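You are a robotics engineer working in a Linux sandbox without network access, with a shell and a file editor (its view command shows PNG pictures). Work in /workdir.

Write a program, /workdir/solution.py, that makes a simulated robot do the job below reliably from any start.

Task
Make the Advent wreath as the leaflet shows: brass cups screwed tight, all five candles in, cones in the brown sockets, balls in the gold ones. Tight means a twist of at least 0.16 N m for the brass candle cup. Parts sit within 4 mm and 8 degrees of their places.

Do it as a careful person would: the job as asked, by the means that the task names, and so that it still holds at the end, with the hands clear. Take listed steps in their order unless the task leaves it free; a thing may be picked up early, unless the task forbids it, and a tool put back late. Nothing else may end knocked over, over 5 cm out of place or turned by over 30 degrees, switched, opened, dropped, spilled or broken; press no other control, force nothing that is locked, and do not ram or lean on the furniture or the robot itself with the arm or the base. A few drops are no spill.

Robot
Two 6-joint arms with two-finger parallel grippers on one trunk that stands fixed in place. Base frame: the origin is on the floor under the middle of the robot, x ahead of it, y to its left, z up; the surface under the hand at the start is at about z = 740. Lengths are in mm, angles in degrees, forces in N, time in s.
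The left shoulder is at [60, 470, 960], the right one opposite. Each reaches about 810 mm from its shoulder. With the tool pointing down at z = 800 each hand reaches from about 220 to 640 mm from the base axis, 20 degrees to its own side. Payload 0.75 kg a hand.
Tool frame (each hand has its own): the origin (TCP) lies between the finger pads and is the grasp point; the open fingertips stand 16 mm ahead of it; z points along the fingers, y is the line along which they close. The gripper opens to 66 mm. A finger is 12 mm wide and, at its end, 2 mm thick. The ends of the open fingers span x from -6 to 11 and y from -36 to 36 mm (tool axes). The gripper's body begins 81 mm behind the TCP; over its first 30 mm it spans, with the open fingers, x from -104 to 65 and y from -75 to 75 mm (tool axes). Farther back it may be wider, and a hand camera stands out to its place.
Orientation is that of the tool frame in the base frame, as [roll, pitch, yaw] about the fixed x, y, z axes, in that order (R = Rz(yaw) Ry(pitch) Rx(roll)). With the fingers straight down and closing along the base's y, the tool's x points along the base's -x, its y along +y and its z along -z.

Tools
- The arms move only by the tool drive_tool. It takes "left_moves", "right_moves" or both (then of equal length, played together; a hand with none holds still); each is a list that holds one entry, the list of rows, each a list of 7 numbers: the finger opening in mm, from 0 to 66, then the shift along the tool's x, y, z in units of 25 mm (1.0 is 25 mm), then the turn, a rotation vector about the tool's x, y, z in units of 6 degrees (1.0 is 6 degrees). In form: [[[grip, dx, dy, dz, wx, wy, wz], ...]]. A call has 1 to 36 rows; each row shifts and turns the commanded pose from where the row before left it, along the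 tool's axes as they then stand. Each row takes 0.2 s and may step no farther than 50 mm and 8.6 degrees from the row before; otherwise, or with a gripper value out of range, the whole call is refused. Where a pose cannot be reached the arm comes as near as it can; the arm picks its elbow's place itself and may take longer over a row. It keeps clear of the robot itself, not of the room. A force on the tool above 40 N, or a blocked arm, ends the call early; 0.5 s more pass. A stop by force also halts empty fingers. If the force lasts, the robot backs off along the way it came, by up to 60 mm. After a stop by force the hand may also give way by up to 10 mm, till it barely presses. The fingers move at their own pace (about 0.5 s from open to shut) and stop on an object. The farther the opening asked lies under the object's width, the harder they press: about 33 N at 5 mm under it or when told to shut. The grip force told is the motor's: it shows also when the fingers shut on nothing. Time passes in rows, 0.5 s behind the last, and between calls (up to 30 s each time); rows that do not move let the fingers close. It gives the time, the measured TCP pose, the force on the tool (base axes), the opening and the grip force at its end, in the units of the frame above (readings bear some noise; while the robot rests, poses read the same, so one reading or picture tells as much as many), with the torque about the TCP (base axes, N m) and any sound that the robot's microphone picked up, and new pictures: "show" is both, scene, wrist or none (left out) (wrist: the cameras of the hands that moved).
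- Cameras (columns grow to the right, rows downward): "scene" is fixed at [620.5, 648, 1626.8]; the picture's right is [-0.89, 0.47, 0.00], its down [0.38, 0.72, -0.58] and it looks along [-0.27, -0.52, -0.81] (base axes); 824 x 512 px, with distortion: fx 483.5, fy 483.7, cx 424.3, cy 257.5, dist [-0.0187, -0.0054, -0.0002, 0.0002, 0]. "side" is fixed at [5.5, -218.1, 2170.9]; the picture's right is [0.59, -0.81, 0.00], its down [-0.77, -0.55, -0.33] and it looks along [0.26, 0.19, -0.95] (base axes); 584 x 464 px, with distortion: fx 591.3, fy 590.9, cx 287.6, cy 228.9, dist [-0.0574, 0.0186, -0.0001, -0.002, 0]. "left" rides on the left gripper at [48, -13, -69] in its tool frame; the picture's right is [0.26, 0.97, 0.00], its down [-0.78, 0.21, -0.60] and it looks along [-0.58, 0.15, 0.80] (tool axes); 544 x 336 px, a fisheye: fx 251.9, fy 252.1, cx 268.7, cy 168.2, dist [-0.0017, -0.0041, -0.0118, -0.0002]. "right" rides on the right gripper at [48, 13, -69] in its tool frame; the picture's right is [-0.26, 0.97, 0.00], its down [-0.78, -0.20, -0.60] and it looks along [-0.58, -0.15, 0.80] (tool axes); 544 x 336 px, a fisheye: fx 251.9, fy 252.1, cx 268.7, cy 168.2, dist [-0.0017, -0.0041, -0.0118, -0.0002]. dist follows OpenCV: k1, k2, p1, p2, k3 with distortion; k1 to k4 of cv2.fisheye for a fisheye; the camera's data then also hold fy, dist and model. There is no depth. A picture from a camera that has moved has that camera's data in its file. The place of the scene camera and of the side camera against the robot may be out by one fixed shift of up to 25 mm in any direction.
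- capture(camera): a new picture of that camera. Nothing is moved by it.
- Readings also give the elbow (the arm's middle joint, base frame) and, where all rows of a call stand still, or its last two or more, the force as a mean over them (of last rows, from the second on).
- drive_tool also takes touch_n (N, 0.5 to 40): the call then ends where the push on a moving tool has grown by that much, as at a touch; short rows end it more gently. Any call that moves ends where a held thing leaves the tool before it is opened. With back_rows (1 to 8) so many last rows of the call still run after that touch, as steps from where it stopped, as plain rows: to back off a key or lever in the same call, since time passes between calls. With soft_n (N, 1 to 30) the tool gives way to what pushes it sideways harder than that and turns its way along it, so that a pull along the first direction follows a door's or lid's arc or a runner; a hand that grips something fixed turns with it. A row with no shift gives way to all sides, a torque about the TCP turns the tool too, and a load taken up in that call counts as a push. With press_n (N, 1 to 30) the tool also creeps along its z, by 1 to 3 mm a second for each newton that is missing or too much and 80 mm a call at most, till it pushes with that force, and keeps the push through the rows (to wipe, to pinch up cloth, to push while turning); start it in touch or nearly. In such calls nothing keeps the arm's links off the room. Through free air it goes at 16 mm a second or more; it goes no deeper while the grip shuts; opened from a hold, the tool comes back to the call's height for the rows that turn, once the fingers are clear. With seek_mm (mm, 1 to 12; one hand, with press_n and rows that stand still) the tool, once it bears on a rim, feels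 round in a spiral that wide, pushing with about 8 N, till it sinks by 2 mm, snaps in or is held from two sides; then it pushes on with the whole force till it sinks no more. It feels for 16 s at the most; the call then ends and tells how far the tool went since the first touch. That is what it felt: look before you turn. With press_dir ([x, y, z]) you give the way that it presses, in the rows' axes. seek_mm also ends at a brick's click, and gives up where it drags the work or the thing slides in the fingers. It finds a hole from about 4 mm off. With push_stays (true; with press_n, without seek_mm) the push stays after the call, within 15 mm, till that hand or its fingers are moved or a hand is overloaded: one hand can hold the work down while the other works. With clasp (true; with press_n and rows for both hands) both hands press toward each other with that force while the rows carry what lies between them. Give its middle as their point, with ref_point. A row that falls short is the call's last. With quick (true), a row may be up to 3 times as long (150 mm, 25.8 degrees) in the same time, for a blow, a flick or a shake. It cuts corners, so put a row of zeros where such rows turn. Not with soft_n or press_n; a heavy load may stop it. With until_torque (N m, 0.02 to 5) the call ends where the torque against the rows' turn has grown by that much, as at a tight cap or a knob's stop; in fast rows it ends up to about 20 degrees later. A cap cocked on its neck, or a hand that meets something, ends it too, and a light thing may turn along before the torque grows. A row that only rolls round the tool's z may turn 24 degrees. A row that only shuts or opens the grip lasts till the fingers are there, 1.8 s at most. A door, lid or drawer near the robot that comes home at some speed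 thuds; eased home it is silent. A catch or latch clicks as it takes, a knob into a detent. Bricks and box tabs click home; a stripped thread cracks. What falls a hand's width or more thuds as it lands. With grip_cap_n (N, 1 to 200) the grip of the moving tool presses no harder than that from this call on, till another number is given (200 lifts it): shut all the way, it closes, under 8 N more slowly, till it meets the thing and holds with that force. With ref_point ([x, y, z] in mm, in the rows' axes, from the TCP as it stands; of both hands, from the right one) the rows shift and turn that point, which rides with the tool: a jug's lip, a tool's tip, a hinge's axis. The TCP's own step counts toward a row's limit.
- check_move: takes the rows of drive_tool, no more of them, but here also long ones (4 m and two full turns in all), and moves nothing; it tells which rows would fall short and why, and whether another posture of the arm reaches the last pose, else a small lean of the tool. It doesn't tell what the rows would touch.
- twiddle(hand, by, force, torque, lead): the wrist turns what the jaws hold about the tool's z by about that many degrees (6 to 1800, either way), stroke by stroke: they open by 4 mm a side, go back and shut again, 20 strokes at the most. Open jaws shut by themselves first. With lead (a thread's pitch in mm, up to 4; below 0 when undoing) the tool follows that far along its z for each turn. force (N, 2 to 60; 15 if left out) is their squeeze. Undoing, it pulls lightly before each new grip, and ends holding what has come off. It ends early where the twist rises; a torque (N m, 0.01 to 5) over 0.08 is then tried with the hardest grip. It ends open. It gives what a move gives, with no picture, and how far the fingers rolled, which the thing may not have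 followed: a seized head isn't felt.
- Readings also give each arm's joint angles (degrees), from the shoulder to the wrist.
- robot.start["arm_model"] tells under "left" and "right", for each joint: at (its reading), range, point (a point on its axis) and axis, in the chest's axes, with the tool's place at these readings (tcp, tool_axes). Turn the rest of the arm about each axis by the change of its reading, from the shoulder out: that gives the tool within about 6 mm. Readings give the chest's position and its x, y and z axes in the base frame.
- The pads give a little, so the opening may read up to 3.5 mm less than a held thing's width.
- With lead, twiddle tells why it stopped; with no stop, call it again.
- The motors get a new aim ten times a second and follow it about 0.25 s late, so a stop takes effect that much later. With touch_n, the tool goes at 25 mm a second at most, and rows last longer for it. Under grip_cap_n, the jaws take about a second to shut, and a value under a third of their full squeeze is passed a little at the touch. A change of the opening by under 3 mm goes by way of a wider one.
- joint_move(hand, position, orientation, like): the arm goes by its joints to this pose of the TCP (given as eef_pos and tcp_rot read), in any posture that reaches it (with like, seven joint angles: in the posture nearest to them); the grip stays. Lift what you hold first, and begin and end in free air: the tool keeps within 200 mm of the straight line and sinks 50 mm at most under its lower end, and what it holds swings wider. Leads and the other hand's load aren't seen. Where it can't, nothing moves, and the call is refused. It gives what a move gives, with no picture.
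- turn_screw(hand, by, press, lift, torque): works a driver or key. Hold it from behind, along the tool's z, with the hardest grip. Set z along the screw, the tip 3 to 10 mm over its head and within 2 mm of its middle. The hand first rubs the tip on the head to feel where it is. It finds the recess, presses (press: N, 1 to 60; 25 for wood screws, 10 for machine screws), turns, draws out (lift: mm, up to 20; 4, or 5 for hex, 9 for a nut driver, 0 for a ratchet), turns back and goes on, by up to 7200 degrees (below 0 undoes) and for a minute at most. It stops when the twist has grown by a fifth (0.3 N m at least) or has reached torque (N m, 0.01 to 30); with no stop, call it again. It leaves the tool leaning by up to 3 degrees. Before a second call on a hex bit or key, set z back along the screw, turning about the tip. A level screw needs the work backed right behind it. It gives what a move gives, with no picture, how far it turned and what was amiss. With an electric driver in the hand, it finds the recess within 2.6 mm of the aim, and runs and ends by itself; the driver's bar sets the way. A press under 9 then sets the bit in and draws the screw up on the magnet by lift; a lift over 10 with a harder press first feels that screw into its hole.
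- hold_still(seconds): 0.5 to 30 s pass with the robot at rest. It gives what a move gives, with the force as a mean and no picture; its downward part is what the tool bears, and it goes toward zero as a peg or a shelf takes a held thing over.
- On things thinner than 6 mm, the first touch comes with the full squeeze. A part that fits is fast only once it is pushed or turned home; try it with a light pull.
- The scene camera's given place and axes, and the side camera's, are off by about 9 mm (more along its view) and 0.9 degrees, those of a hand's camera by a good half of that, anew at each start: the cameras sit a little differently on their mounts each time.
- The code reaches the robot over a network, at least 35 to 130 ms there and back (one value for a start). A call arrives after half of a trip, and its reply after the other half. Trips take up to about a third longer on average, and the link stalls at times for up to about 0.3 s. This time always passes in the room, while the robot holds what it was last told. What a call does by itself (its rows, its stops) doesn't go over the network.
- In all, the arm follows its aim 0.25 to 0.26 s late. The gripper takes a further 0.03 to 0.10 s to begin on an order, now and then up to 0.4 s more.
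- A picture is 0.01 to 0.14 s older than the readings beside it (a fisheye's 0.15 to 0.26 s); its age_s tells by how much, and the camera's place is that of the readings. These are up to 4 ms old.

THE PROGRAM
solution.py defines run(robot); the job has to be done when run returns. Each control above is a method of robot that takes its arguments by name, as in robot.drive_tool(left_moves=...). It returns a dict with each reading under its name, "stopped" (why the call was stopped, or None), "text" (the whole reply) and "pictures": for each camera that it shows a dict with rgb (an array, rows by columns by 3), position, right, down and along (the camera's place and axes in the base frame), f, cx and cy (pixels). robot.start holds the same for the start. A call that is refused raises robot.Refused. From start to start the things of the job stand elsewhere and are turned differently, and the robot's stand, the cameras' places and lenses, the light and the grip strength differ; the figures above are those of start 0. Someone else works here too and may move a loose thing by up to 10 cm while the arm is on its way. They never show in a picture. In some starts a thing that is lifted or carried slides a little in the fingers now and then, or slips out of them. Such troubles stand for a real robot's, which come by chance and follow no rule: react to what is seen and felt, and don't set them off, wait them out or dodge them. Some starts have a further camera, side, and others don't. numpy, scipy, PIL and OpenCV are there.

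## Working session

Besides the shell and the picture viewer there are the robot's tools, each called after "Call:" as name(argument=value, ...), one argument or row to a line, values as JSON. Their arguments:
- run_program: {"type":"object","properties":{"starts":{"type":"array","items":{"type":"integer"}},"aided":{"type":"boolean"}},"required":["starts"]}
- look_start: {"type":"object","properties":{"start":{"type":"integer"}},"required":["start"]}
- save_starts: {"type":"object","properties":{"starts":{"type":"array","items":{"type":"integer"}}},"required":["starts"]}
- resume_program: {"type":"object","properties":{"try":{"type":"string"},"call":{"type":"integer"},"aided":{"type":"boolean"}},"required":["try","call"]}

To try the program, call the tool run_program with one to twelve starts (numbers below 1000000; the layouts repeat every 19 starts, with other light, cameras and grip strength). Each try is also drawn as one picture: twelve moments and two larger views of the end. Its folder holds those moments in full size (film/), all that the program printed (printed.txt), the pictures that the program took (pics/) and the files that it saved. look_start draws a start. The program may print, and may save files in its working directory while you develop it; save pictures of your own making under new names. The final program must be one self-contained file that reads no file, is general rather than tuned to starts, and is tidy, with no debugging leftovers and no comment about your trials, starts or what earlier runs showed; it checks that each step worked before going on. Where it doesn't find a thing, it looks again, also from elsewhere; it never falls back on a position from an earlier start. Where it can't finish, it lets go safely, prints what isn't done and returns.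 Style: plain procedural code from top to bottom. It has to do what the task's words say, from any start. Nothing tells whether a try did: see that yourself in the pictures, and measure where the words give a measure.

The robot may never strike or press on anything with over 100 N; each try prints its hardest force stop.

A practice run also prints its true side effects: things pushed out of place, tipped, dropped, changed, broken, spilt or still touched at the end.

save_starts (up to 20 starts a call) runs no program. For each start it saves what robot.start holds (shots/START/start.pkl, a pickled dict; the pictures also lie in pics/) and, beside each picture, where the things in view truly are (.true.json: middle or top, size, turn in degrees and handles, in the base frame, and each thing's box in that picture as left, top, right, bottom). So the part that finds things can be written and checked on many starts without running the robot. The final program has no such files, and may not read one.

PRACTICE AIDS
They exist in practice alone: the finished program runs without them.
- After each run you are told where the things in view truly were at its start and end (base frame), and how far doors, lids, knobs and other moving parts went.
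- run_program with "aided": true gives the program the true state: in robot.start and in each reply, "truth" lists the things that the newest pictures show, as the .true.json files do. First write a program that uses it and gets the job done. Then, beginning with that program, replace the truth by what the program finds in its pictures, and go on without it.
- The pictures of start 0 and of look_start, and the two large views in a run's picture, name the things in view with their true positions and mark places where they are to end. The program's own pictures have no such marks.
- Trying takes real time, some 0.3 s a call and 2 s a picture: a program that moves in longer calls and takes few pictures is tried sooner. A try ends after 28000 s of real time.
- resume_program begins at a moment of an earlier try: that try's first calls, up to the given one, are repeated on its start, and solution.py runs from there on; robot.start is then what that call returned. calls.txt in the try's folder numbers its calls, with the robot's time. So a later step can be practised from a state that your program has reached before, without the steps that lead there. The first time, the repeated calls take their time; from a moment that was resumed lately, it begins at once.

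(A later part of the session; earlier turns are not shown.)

View /workdir/v/z.png

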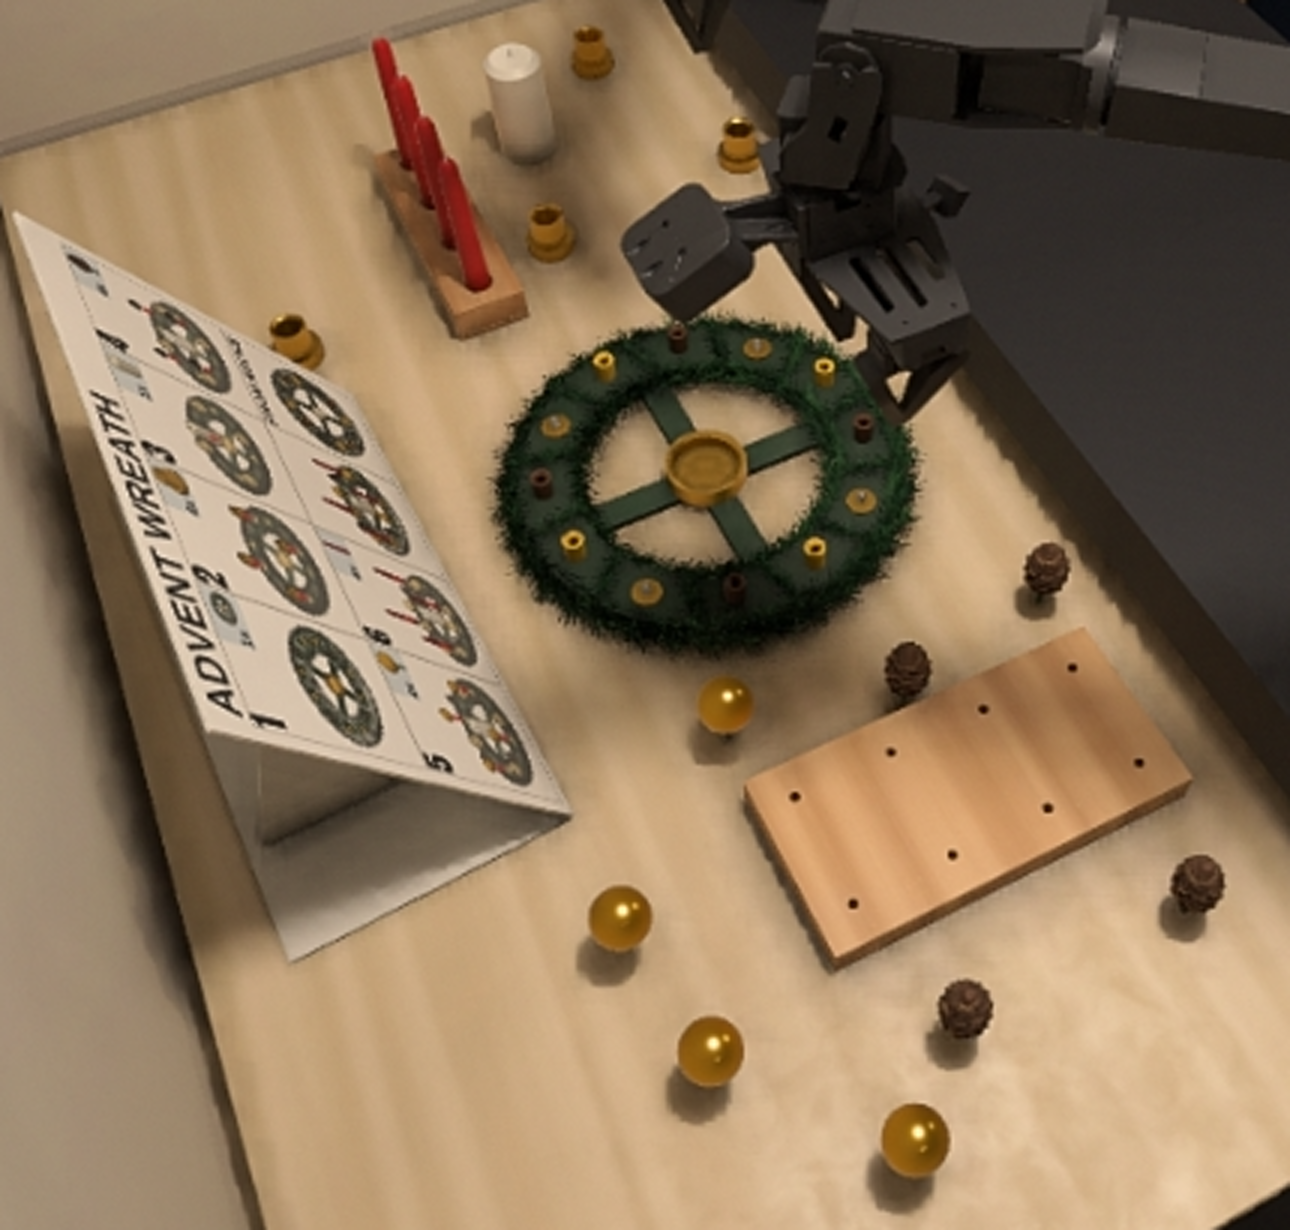

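View /workdir/v/z2.png

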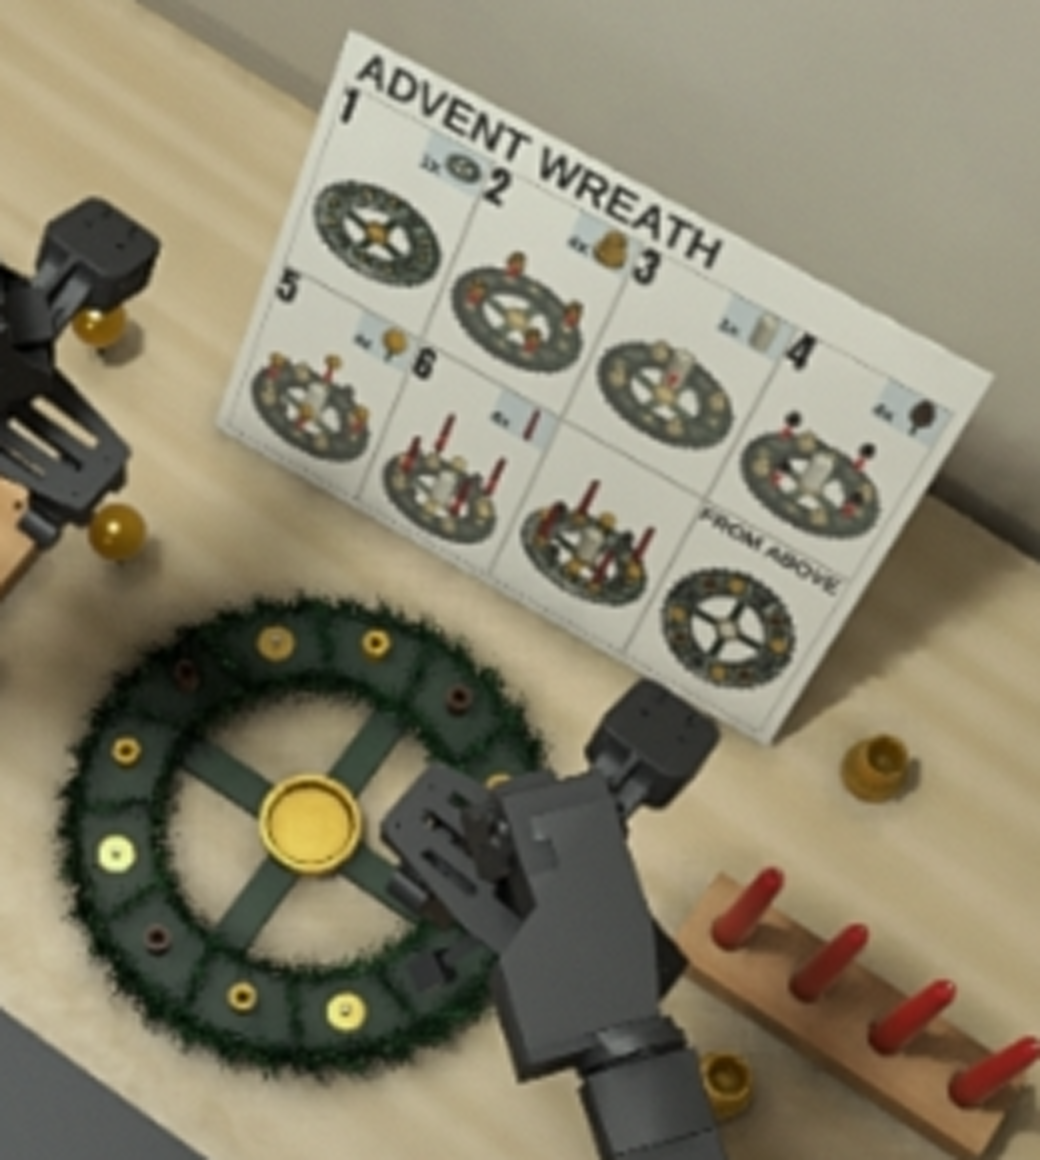

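View /workdir/v/m1.png

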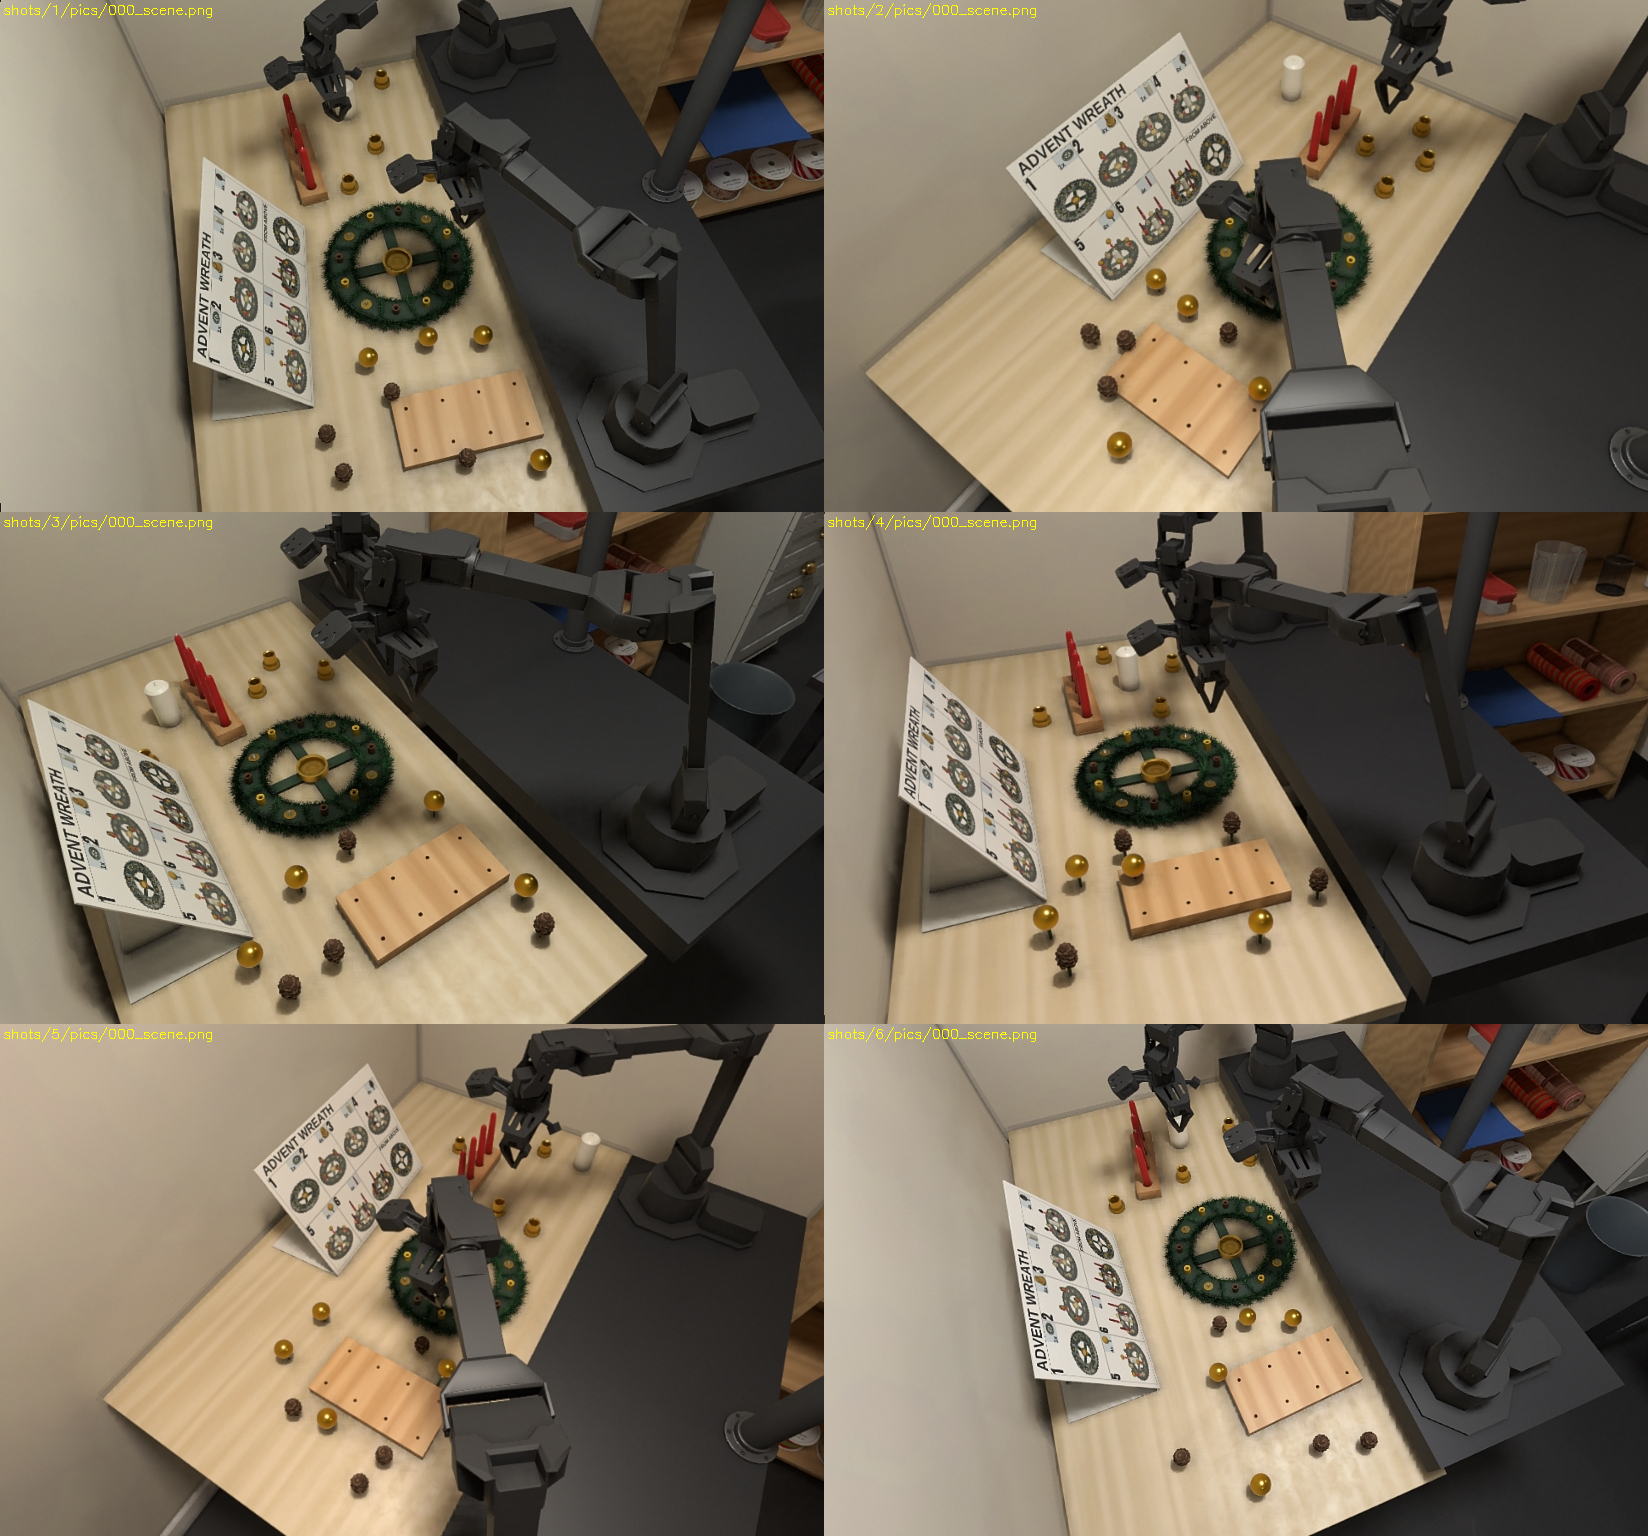

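```bash
cd /workdir; cat > tr.py <<'E'
import json, glob, pickle, numpy as np
def truth(s):
    T={}
    for f in glob.glob(f'shots/{s}/pics/*.true.json'):
        for t in json.load(open(f))['things']:
            T[(t['name'],tuple(t['centre']))]=t
    return sorted(T.values(), key=lambda t:(t['name'],t['centre']))
if __name__=='__main__':
    for s in range(19):
        T=truth(s); st=pickle.load(open(f'shots/{s}/start.pkl','rb'))
        print('==',s,st['left_eef_pos'],st['right_eef_pos'],st['chest position'],st['pictures']['scene']['position'],st['pictures']['side']['position'])
        for n in sorted(set(t['name'] for t in T)):
            print('  ',n,[ (int(t['centre'][0]),int(t['centre'][1]))+((t['yaw'],t['foot_top_z']) if 'ring' in n else ()) for t in T if t['name']==n], set(tuple(t['size']) for t in T if t['name']==n))
E
python3 tr.py
```

```text
== 0 [366.0, 202.9, 1046.5] [320.4, -149.2, 1034.7] [0.2, 0.0, 960.0] [ 620.5  648.  1626.8] [   5.5 -218.1 2170.9]
   brass candle cup [(213, -312), (407, -284)] {(40.0, 40.0, 36.0)}
   fir wreath ring [(392, 12, -179.0, [740.0, 778.0])] {(316.0, 316.0, 38.0)}
   gold ball pick [(470, 220), (491, 511), (571, 417), (586, 323)] {(38.0, 38.0, 67.0)}
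   pine cone pick [(226, 222), (267, 460), (351, 249), (430, 461)] {(34.0, 34.0, 70.0)}
   red candle [(483, -238), (484, -294), (485, -406), (485, -350)] {(21.0, 21.0, 150.0)}
   white pillar candle [(379, -416)] {(50.0, 50.0, 100.0)}
== 1 [278.3, 80.9, 1045.9] [433.5, -263.1, 995.3] [-0.1, 0.2, 960.0] [ 511.9  741.5 2000.8] [ -85.4  613.5 2001. ]
   brass candle cup [(239, -235), (344, -350)] {(40.0, 40.0, 36.0)}
   fir wreath ring [(373, -17, -90.0, [740.0, 778.0])] {(316.0, 316.0, 38.0)}
   gold ball pick [(234, 465), (258, 209), (362, 184), (483, 196)] {(38.0, 38.0, 67.0)}
   pine cone pick [(356, 427), (456, 272), (572, 395), (587, 319)] {(34.0, 34.0, 70.0)}
   red candle [(514, -253), (517, -309), (521, -365), (524, -421)] {(21.0, 21.0, 150.0)}
   white pillar candle [(389, -481)] {(50.0, 50.0, 100.0)}
== 2 [331.1, 124.4, 981.8] [350.1, -227.6, 1062.2] [0.2, -0.1, 960.0] [ 146.6  463.9 1635.1] [ 319.9 -231.  1833.6]
   brass candle cup [(342, -311), (356, -524)] {(40.0, 40.0, 36.0)}
   fir wreath ring [(426, -64, -91.0, [740.0, 778.0])] {(316.0, 316.0, 38.0)}
   gold ball pick [(304, 212), (427, 407), (491, 162), (571, 153)] {(38.0, 38.0, 67.0)}
   pine cone pick [(404, 160), (506, 349), (536, 272), (593, 298)] {(34.0, 34.0, 70.0)}
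   red candle [(503, -277), (508, -333), (513, -389), (518, -445)] {(21.0, 21.0, 150.0)}
   white pillar candle [(667, -452)] {(50.0, 50.0, 100.0)}
== 3 [332.3, 121.9, 1052.4] [275.9, -85.5, 1063.5] [0.0, -0.0, 960.0] [ 675.9  669.8 1578.9] [ 184.7  170.4 1875.2]
   brass candle cup [(347, -437), (417, -362)] {(40.0, 40.0, 36.0)}
   fir wreath ring [(426, -67, -91.0, [740.0, 778.0])] {(316.0, 316.0, 38.0)}
   gold ball pick [(275, 385), (293, 160), (568, 160), (682, 238)] {(38.0, 38.0, 67.0)}
   pine cone pick [(296, 450), (464, 143), (578, 302), (656, 313)] {(34.0, 34.0, 70.0)}
   red candle [(522, -272), (523, -328), (525, -384), (527, -440)] {(21.0, 21.0, 150.0)}
   white pillar candle [(610, -386)] {(50.0, 50.0, 100.0)}
== 4 [340.6, 92.9, 999.2] [320.4, -148.8, 1010.9] [-0.1, 0.1, 960.1] [ 577.  1044.5 1602.5] [ 160.5 -406.4 1850.1]
   brass candle cup [(276, -478), (613, -323)] {(40.0, 40.0, 36.0)}
   fir wreath ring [(409, -50, -88.0, [740.0, 778.0])] {(316.0, 316.0, 38.0)}
   gold ball pick [(345, 409), (505, 240), (592, 208), (650, 304)] {(38.0, 38.0, 67.0)}
   pine cone pick [(228, 353), (321, 180), (510, 168), (628, 382)] {(34.0, 34.0, 70.0)}
   red candle [(516, -271), (517, -327), (518, -383), (519, -439)] {(21.0, 21.0, 150.0)}
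   white pillar candle [(397, -422)] {(50.0, 50.0, 100.0)}
== 5 [342.1, 88.7, 1005.8] [357.1, -216.6, 1051.1] [-0.1, 0.1, 960.0] [ 150.   490.9 1677.9] [  56.4 -267.1 2219.6]
   brass candle cup [(314, -317), (398, -604)] {(40.0, 40.0, 36.0)}
   fir wreath ring [(409, -99, -93.0, [740.0, 778.0])] {(316.0, 316.0, 38.0)}
   gold ball pick [(317, 132), (453, 329), (602, 152), (612, 261)] {(38.0, 38.0, 67.0)}
   pine cone pick [(328, 330), (339, 391), (380, 110), (522, 344)] {(34.0, 34.0, 70.0)}
   red candle [(523, -326), (524, -494), (524, -438), (524, -382)] {(21.0, 21.0, 150.0)}
   white pillar candle [(289, -610)] {(50.0, 50.0, 100.0)}
== 6 [273.4, 96.7, 1054.6] [398.6, -225.6, 991.4] [0.1, -0.0, 960.0] [ 532.6  571.6 1678. ] [  -5.   -32.  2152.4]
   brass candle cup [(216, -405), (393, -275)] {(40.0, 40.0, 36.0)}
   fir wreath ring [(352, -9, -89.0, [740.0, 778.0])] {(316.0, 316.0, 38.0)}
   gold ball pick [(292, 230), (383, 194), (477, 511), (481, 288)] {(38.0, 38.0, 67.0)}
   pine cone pick [(257, 513), (344, 485), (444, 186), (597, 417)] {(34.0, 34.0, 70.0)}
   red candle [(469, -427), (476, -372), (484, -316), (492, -261)] {(21.0, 21.0, 150.0)}
   white pillar candle [(366, -406)] {(50.0, 50.0, 100.0)}
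== 7 [361.8, 208.4, 990.8] [322.8, -143.4, 1003.0] [-0.0, -0.2, 960.0] [-402.5 1146.  2008. ] [ 529.9   22.  1907. ]
   brass candle cup [(291, -236), (347, -419)] {(40.0, 40.0, 36.0)}
   fir wreath ring [(431, -3, -93.0, [740.0, 778.0])] {(316.0, 316.0, 38.0)}
   gold ball pick [(400, 216), (408, 484), (478, 221), (483, 451)] {(38.0, 38.0, 67.0)}
   pine cone pick [(294, 485), (344, 217), (595, 228), (600, 302)] {(34.0, 34.0, 70.0)}
   red candle [(577, -236), (586, -291), (595, -347), (605, -402)] {(21.0, 21.0, 150.0)}
   white pillar candle [(486, -379)] {(50.0, 50.0, 100.0)}
== 8 [337.0, 105.4, 976.3] [374.4, -184.1, 988.5] [-0.1, 0.1, 960.1] [ 767.1  412.4 1704.5] [ 128.6 -163.5 1855.9]
   brass candle cup [(326, -470), (426, -454)] {(40.0, 40.0, 36.0)}
   fir wreath ring [(377, -67, -90.0, [740.0, 778.0])] {(316.0, 316.0, 38.0)}
   gold ball pick [(534, 206), (624, 426), (642, 154), (688, 268)] {(38.0, 38.0, 67.0)}
   pine cone pick [(234, 389), (384, 145), (395, 421), (458, 396)] {(34.0, 34.0, 70.0)}
   red candle [(525, -439), (525, -383), (525, -327), (525, -271)] {(21.0, 21.0, 150.0)}
   white pillar candle [(251, -561)] {(50.0, 50.0, 100.0)}
== 9 [382.3, 169.1, 977.1] [360.1, -213.1, 1056.0] [0.1, -0.1, 960.0] [ 215.5  646.6 1534.7] [ 680.9  324.  2118.5]
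   brass candle cup [(331, -510), (367, -366)] {(40.0, 40.0, 36.0)}
   fir wreath ring [(398, -10, -91.0, [740.0, 778.0])] {(316.0, 316.0, 38.0)}
   gold ball pick [(278, 249), (427, 213), (462, 416), (496, 303)] {(38.0, 38.0, 67.0)}
   pine cone pick [(257, 398), (338, 232), (494, 189), (599, 395)] {(34.0, 34.0, 70.0)}
   red candle [(448, -410), (451, -354), (455, -298), (459, -242)] {(21.0, 21.0, 150.0)}
   white pillar candle [(223, -459)] {(50.0, 50.0, 100.0)}
== 10 [375.3, 183.9, 999.0] [498.7, -469.9, 992.6] [0.1, 0.0, 960.0] [ 570.5 1062.5 1607.2] [ 134.8 -196.1 1800.2]
   brass candle cup [(242, -242), (308, -446)] {(40.0, 40.0, 36.0)}
   fir wreath ring [(355, -9, -90.0, [740.0, 778.0])] {(316.0, 316.0, 38.0)}
   gold ball pick [(243, 270), (272, 189), (453, 204), (513, 439)] {(38.0, 38.0, 67.0)}
   pine cone pick [(321, 472), (387, 396), (530, 302), (540, 200)] {(34.0, 34.0, 70.0)}
   red candle [(502, -232), (513, -287), (523, -342), (533, -397)] {(21.0, 21.0, 150.0)}
   white pillar candle [(206, -407)] {(50.0, 50.0, 100.0)}
== 11 [348.2, 58.2, 974.1] [385.5, -323.6, 988.1] [-0.1, -0.0, 960.0] [ -13.3  363.9 1662.6] [ 324.7  207.6 2194.5]
   brass candle cup [(291, -359), (592, -481)] {(40.0, 40.0, 36.0)}
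   fir wreath ring [(364, -113, -88.0, [740.0, 778.0])] {(316.0, 316.0, 38.0)}
   gold ball pick [(352, 100), (502, 325), (553, 174), (578, 292)] {(38.0, 38.0, 67.0)}
   pine cone pick [(200, 88), (340, 371), (372, 300), (451, 261)] {(34.0, 34.0, 70.0)}
   red candle [(472, -328), (473, -384), (474, -440), (476, -496)] {(21.0, 21.0, 150.0)}
   white pillar candle [(371, -494)] {(50.0, 50.0, 100.0)}
== 12 [345.6, 70.7, 1010.1] [347.3, -232.6, 1037.6] [0.0, 0.0, 960.0] [-397.3  827.3 2107.8] [ 622.1  101.6 1836. ]
   brass candle cup [(395, -282), (428, -455)] {(40.0, 40.0, 36.0)}
   fir wreath ring [(435, -65, -88.0, [740.0, 778.0])] {(316.0, 316.0, 38.0)}
   gold ball pick [(270, 138), (301, 421), (353, 161), (530, 144)] {(38.0, 38.0, 67.0)}
   pine cone pick [(381, 426), (590, 358), (649, 250), (653, 327)] {(34.0, 34.0, 70.0)}
   red candle [(525, -320), (530, -376), (534, -432), (539, -488)] {(21.0, 21.0, 150.0)}
   white pillar candle [(302, -492)] {(50.0, 50.0, 100.0)}
== 13 [283.6, 56.4, 1041.4] [308.5, -172.0, 1049.5] [-0.1, -0.1, 959.9] [ 753.8 1193.9 2038.7] [ -18.9  -71.2 2203.8]
   brass candle cup [(309, -589), (412, -393)] {(40.0, 40.0, 36.0)}
   fir wreath ring [(386, -63, -92.0, [740.0, 778.0])] {(316.0, 316.0, 38.0)}
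   gold ball pick [(348, 149), (386, 418), (467, 427), (571, 264)] {(38.0, 38.0, 67.0)}
   pine cone pick [(288, 158), (449, 148), (575, 423), (579, 197)] {(34.0, 34.0, 70.0)}
   red candle [(526, -273), (535, -329), (543, -384), (551, -439)] {(21.0, 21.0, 150.0)}
   white pillar candle [(332, -401)] {(50.0, 50.0, 100.0)}
== 14 [325.0, 139.6, 988.0] [328.4, -129.4, 1042.6] [0.1, 0.1, 960.1] [ 591.4  561.6 1583.3] [ -15.2 -452.3 2127.2]
   brass candle cup [(319, -545), (430, -266)] {(40.0, 40.0, 36.0)}
   fir wreath ring [(415, -55, -90.0, [740.0, 778.0])] {(316.0, 316.0, 38.0)}
   gold ball pick [(287, 239), (297, 359), (491, 162), (568, 265)] {(38.0, 38.0, 67.0)}
   pine cone pick [(277, 157), (395, 379), (431, 163), (592, 343)] {(34.0, 34.0, 70.0)}
   red candle [(503, -461), (503, -405), (503, -349), (503, -293)] {(21.0, 21.0, 150.0)}
   white pillar candle [(417, -403)] {(50.0, 50.0, 100.0)}
== 15 [284.8, 48.6, 1070.4] [463.7, -320.9, 996.9] [0.0, 0.1, 959.9] [ 282.4 1034.3 1629.8] [  50.5  -78.3 1831.3]
   brass candle cup [(397, -263), (617, -393)] {(40.0, 40.0, 36.0)}
   fir wreath ring [(375, -46, -93.0, [740.0, 778.0])] {(316.0, 316.0, 38.0)}
   gold ball pick [(488, 164), (501, 435), (537, 273), (596, 192)] {(38.0, 38.0, 67.0)}
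   pine cone pick [(255, 403), (284, 175), (378, 157), (529, 360)] {(34.0, 34.0, 70.0)}
   red candle [(517, -302), (518, -470), (518, -414), (518, -358)] {(21.0, 21.0, 150.0)}
   white pillar candle [(347, -396)] {(50.0, 50.0, 100.0)}
== 16 [264.5, 118.4, 1072.4] [318.7, -152.4, 1016.0] [-0.1, 0.0, 960.1] [  72.4  639.9 1985.7] [ -64.5 -100.9 2142.5]
   brass candle cup [(245, -363), (293, -437)] {(40.0, 40.0, 36.0)}
   fir wreath ring [(427, -62, -92.0, [740.0, 778.0])] {(316.0, 316.0, 38.0)}
   gold ball pick [(414, 149), (495, 405), (598, 158), (618, 286)] {(38.0, 38.0, 67.0)}
   pine cone pick [(297, 156), (297, 433), (419, 422), (502, 153)] {(34.0, 34.0, 70.0)}
   red candle [(515, -462), (518, -406), (522, -350), (525, -294)] {(21.0, 21.0, 150.0)}
   white pillar candle [(430, -307)] {(50.0, 50.0, 100.0)}
== 17 [336.0, 110.1, 977.6] [362.7, -206.3, 1004.7] [0.2, 0.0, 960.0] [ 174.6 -535.4 1676.2] [ 656.2  163.2 1824. ]
   brass candle cup [(281, -308), (355, -272)] {(40.0, 40.0, 36.0)}
   fir wreath ring [(439, -51, -91.0, [740.0, 778.0])] {(316.0, 316.0, 38.0)}
   gold ball pick [(224, 193), (396, 409), (586, 246), (662, 300)] {(38.0, 38.0, 67.0)}
   pine cone pick [(330, 451), (402, 173), (484, 210), (580, 168)] {(34.0, 34.0, 70.0)}
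   red candle [(525, -439), (525, -383), (525, -327), (525, -271)] {(21.0, 21.0, 150.0)}
   white pillar candle [(402, -498)] {(50.0, 50.0, 100.0)}
== 18 [320.9, 148.1, 1017.8] [360.3, -211.4, 1012.1] [0.0, 0.2, 960.0] [ 572.4  463.1 1725.6] [  54.5 -326.4 2186.3]
   brass candle cup [(399, -496), (429, -273)] {(40.0, 40.0, 36.0)}
   fir wreath ring [(417, -66, -92.0, [740.0, 778.0])] {(316.0, 316.0, 38.0)}
   gold ball pick [(269, 418), (421, 166), (494, 173), (613, 357)] {(38.0, 38.0, 67.0)}
   pine cone pick [(292, 159), (486, 423), (547, 409), (648, 231)] {(34.0, 34.0, 70.0)}
   red candle [(515, -454), (519, -398), (522, -342), (525, -286)] {(21.0, 21.0, 150.0)}
   white pillar candle [(439, -413)] {(50.0, 50.0, 100.0)}
```

View /workdir/v/m2.png

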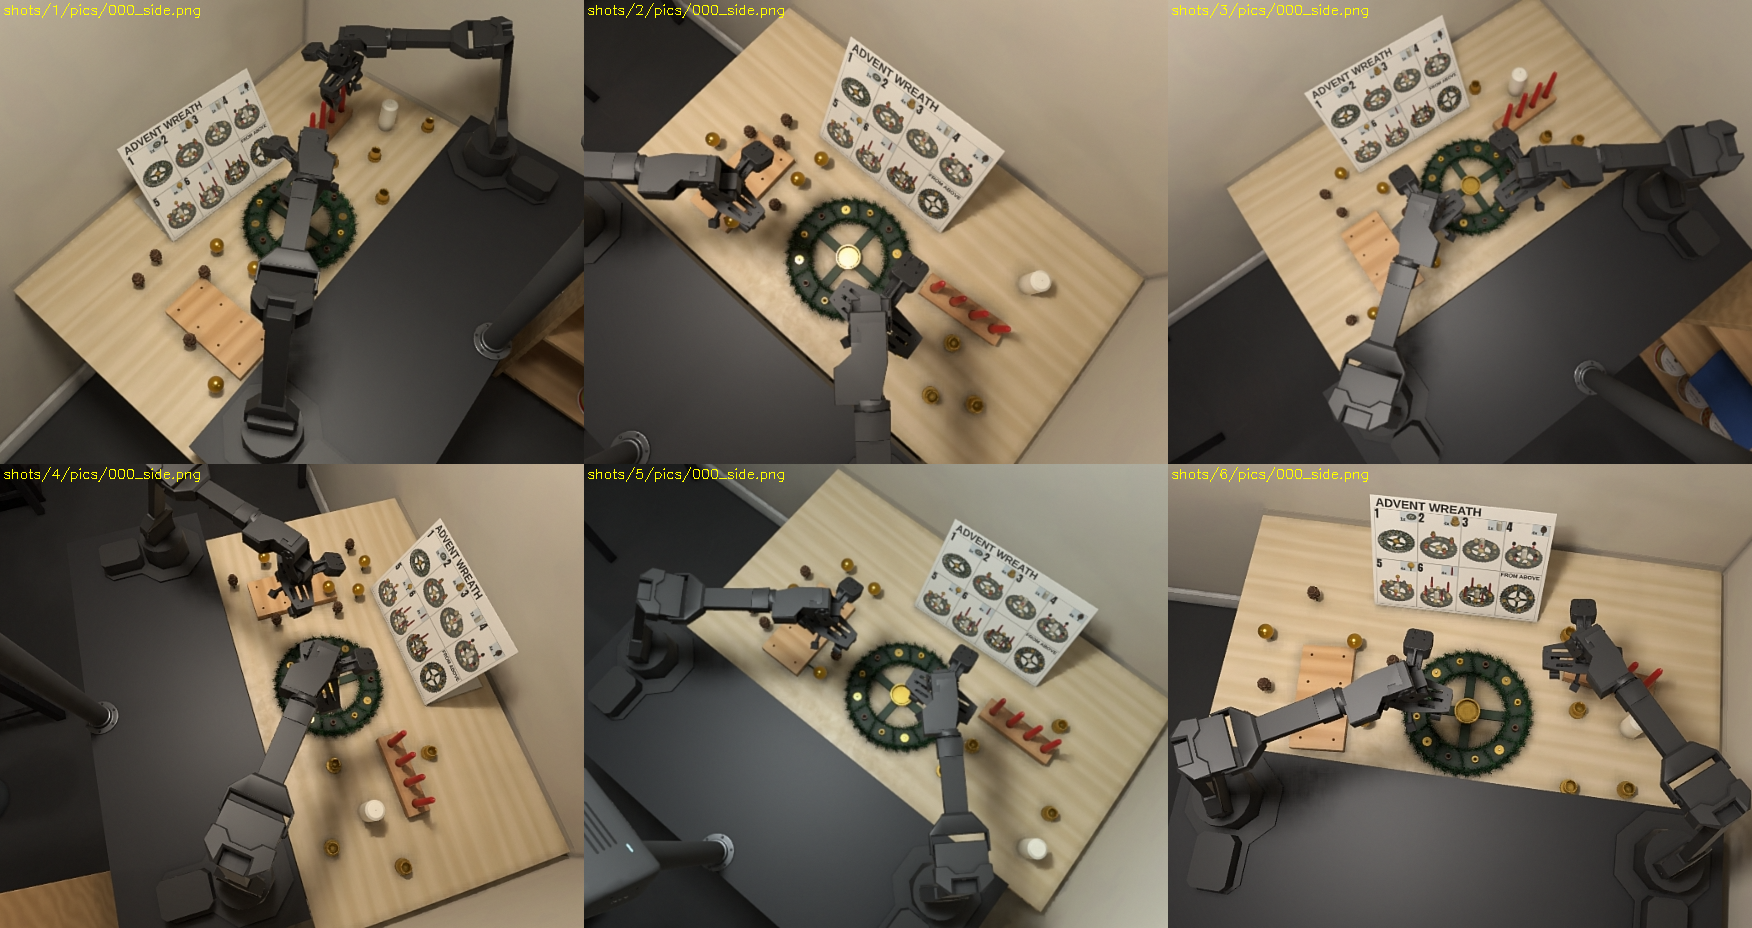

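```bash
cd /workdir; cat > solution.py <<'E'
import numpy as np, os, time, pickle, sys
from scipy.spatial.transform import Rotation as Rot

def pose(r,h):
    return np.array(r[h+'_eef_pos'],float), Rot.from_euler('xyz',r[h+'_tcp_rot'],degrees=True).as_matrix()
def down(yaw,pitch=0):
    return Rot.from_euler('z',yaw,degrees=True).as_matrix()@Rot.from_euler('y',-pitch,degrees=True).as_matrix()@np.diag([-1.,1,-1])
def rows(p0,R0,p1,R1,g,step=30,astep=6):
    rv=Rot.from_matrix(R0.T@R1).as_rotvec(degrees=True)
    n=max(1,int(np.ceil(max(np.linalg.norm(p1-p0)/step,np.linalg.norm(rv)/astep))))
    out=[];R=R0
    for i in range(n):
        out.append([g]+list(R.T@(p1-p0)/n/25)+list(rv/n/6))
        R=R@Rot.from_rotvec(rv/n,degrees=True).as_matrix()
    return out
def run(robot):
    print(os.getcwd(), os.listdir('.'), os.path.exists('/workdir/tr.py'), sys.version, os.cpu_count())
    print([a for a in dir(robot) if not a.startswith('_')])
    r=robot.start
    log=[]
    C={h:pose(r,h) for h in('left','right')}
    for i in range(3):
        t=time.time()
        r=robot.drive_tool(right_moves=[[[66,0,0,0,0,0,0]]])
        print(time.time()-t, r['t'], r['right_eef_pos'], r['right_tcp_rot'])
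    print(r['text']); print(r.keys())
    def go(h,p,R,g=66,show='wrist',**k):
        t=time.time()
        p=np.array(p,float)
        rs=rows(*C[h],p,R,g)
        r=robot.drive_tool(**{h+'_moves':[rs]},show=show,**k)
        C[h]=(p,R)
        q,Q=pose(r,h)
        print(h,'rt %.1f'%(time.time()-t),'t',r['t'],'cmd',p,'err',(q-p).round(1),Rot.from_matrix(Q@R.T).as_rotvec(degrees=True).round(1),'F',r[h+'_ft_force'],r[h+'_wrist_torque'],r[h+'_joint angles'],r['stopped'])
        log.append(r)
        return r
    go('left',[330,400,1000],down(0),show='none')
    r=go('right',[390,0,1000],down(0))
    print(r['text']); print({k:v for k,v in r['pictures']['right'].items() if k!='rgb'})
    r=robot.capture(camera='right'); print(r['text'], r.keys()); log.append(r)
    go('right',[390,0,900],down(0))
    go('right',[390,0,830],down(0))
    go('right',[390,-100,830],down(45))
    go('right',[300,-50,830],down(45))
    go('right',[300,-50,830],down(45,30))
    go('right',[300,-50,950],down(0),show='none')
    go('right',[213,-312,950],down(0))
    go('right',[213,-312,840],down(0))
    go('right',[213,-312,810],down(0),g=0)
    go('right',[213,-312,950],down(0),g=30)
    go('left',[470,220,900],down(-20))
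    go('left',[470,220,840],down(-20,30))
    go('left',[351,249,840],down(-20,30),show='both')
    pickle.dump(log,open('log.pkl','wb'))
E
```

```text
(no output)
```

Call:
run_program(
  starts=[0],
  aided=true,
)

```text
start 0: the program ran to its end; ended at 29 s after 19 calls; force stops 0; side effects: none; picture: runs/002_start0/film.png
truly, at the start (base frame, mm): fir wreath ring middle [392.0, 12.0, 759.0], turned -179.0 degrees; red candle middle [483.0, -238.0, 821.0], turned -89.0 degrees; pine cone pick middle [226.0, 222.0, 775.0], turned 143.0 degrees; gold ball pick middle [571.0, 417.0, 774.0], turned 174.0 degrees; red candle middle [484.0, -294.0, 821.0], turned -89.0 degrees; pine cone pick middle [267.0, 460.0, 775.0], turned 140.0 degrees; gold ball pick middle [470.0, 220.0, 773.0], turned 137.0 degrees; red candle middle [485.0, -350.0, 821.0], turned -89.0 degrees; pine cone pick middle [430.0, 461.0, 775.0], turned 76.0 degrees; gold ball pick middle [491.0, 511.0, 774.0], turned 16.0 degrees; red candle middle [485.0, -406.0, 821.0], turned -89.0 degrees; pine cone pick middle [351.0, 249.0, 775.0], turned -166.0 degrees; gold ball pick middle [586.0, 323.0, 774.0], turned 10.0 degrees; white pillar candle middle [379.0, -416.0, 790.0], turned 177.0 degrees; brass candle cup middle [407.0, -284.0, 758.0], turned 174.0 degrees; brass candle cup middle [213.0, -312.0, 758.0], turned 160.0 degrees
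truly, at the end (base frame, mm): fir wreath ring middle [392.0, 12.0, 759.0], turned -179.0 degrees; red candle middle [483.0, -238.0, 821.0], turned -89.0 degrees; pine cone pick middle [226.0, 222.0, 775.0], turned 143.0 degrees; gold ball pick middle [571.0, 417.0, 774.0], turned 174.0 degrees; red candle middle [484.0, -294.0, 821.0], turned -89.0 degrees; pine cone pick middle [267.0, 460.0, 775.0], turned 140.0 degrees; gold ball pick middle [470.0, 220.0, 773.0], turned 137.0 degrees; red candle middle [485.0, -350.0, 821.0], turned -89.0 degrees; pine cone pick middle [430.0, 461.0, 775.0], turned 76.0 degrees; gold ball pick middle [491.0, 511.0, 774.0], turned 16.0 degrees; red candle middle [485.0, -406.0, 821.0], turned -89.0 degrees; pine cone pick middle [351.0, 249.0, 775.0], turned -166.0 degrees; gold ball pick middle [586.0, 323.0, 774.0], turned 10.0 degrees; white pillar candle middle [379.0, -416.0, 790.0], turned 177.0 degrees; brass candle cup middle [407.0, -284.0, 758.0], turned 174.0 degrees; brass candle cup middle [213.0, -312.0, 758.0], turned 160.0 degrees
83, -0.0049]), 'down': array([ 0.7773, -0.1975,  0.5974]), 'along': array([ 0.5775, -0.1529, -0.802 ]), 'f': 251.9, 'cx': 268.7, 'cy': 168.2, 'fy': 252.1, 'dist': array([-0.0017, -0.0041, -0.0118, -0.0002]), 'model': 'fisheye', 'age_s': 0.215}
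taken dict_keys(['stopped', 'text', 'taken', 'truth', 'pictures'])
right rt 2.6 t 7.6 cmd [390.   0. 900.] err [ -6.8 -21.6  -1.2] [-1.   0.4  0.2] F [5.4, 5.7, -0.6] [-0.01, 0.01, 0.05] [54.3, 46.1, 0.0, 49.0, -0.2, 86.0, 54.1] None
right rt 2.5 t 8.8 cmd [390.   0. 830.] err [ -6.3 -20.3  10.8] [ 0.1 -0.4  0.2] F [-0.1, 0.1, 1.6] [0.0, 0.09, 0.05] [54.3, 48.0, 0.0, 56.7, -0.2, 75.0, 54.1] None
right rt 3.3 t 10.9 cmd [ 390. -100.  830.] err [-11.5 -19.2  -2.3] [-0.8  0.6 -0.2] F [4.1, 4.3, -0.9] [-0.01, 0.02, -0.09] [47.8, 33.9, 0.0, 85.7, -0.2, 61.5, 3.1] None
right rt 2.8 t 12.5 cmd [300. -50. 830.] err [ -9.6 -22.7  -0.8] [-1.   0.3  0.1] F [4.4, 5.7, -1.9] [-0.06, 0.01, 0.03] [60.0, 31.3, 0.0, 90.1, -0.3, 59.7, 15.0] None
right rt 2.8 t 14.1 cmd [300. -50. 830.] err [ -6.4 -22.8   1.2] [-0.7  0.2 -0.3] F [2.3, 3.9, -3.0] [-0.06, 0.0, 0.03] [63.6, 20.2, 0.0, 115.8, -30.8, 18.7, 45.9] None
right rt 1.9 t 16.5 cmd [300. -50. 950.] err [-13.4 -21.5   6.2] [-0.4 -0.3  1.2] F [-3.2, -4.8, -1.0] [0.0, -0.01, 0.07] [60.5, 21.5, 0.0, 80.3, -0.4, 78.4, 59.4] None
right rt 3.5 t 19.0 cmd [ 213. -312.  950.] err [ -6.6 -17.9   6.8] [ 0.4 -0.5  0.2] F [1.0, 1.6, 0.6] [0.03, -0.05, -0.08] [43.8, -27.0, 0.0, 136.0, 0.0, 70.3, 43.6] None
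right rt 2.4 t 20.4 cmd [ 213. -312.  840.] err [ -6.8 -17.6   9.9] [ 0.7 -0.8  0.3] F [0.6, 0.0, 1.1] [-0.02, 0.02, 0.06] [43.8, -12.9, 0.0, 149.0, 0.0, 42.9, 43.5] None
right rt 2.6 t 21.6 cmd [ 213. -312.  810.] err [ -6.8 -17.1   9.8] [ 0.5 -0.5  0.3] F [0.7, 0.3, 1.3] [-0.03, 0.0, -0.03] [43.9, -6.1, 0.0, 150.8, 0.1, 34.5, 43.4] None
right rt 2.7 t 23.2 cmd [ 213. -312.  950.] err [-11.7 -22.6   2.4] [-0.1  0.3  0.4] F [-0.6, -0.5, -2.6] [-0.01, -0.01, -0.04] [43.7, -27.5, 0.0, 137.3, 0.1, 70.5, 43.2] None
left rt 3.5 t 25.6 cmd [470. 220. 900.] err [-0.3  3.9  1. ] [-0.2  0.4  0.5] F [-4.5, 3.2, 0.1] [-0.02, -0.03, 0.06] [30.9, 28.2, 0.0, 80.3, 0.3, 71.7, 11.3] None
left rt 2.3 t 27.2 cmd [470. 220. 840.] err [ 2.3  2.  -4.4] [0.4 0.9 0.7] F [3.4, -2.1, -1.5] [0.01, 0.01, -0.07] [34.0, 22.1, 0.0, 111.1, -21.3, 19.9, 33.0] None
left rt 3.6 t 28.7 cmd [351. 249. 840.] err [ 2.8 -0.7 -1. ] [0.3 0.  0.4] F [3.2, -2.3, -2.0] [0.08, -0.01, 0.04] [43.4, 6.6, 0.0, 136.2, -51.4, 15.2, 71.2] None
```

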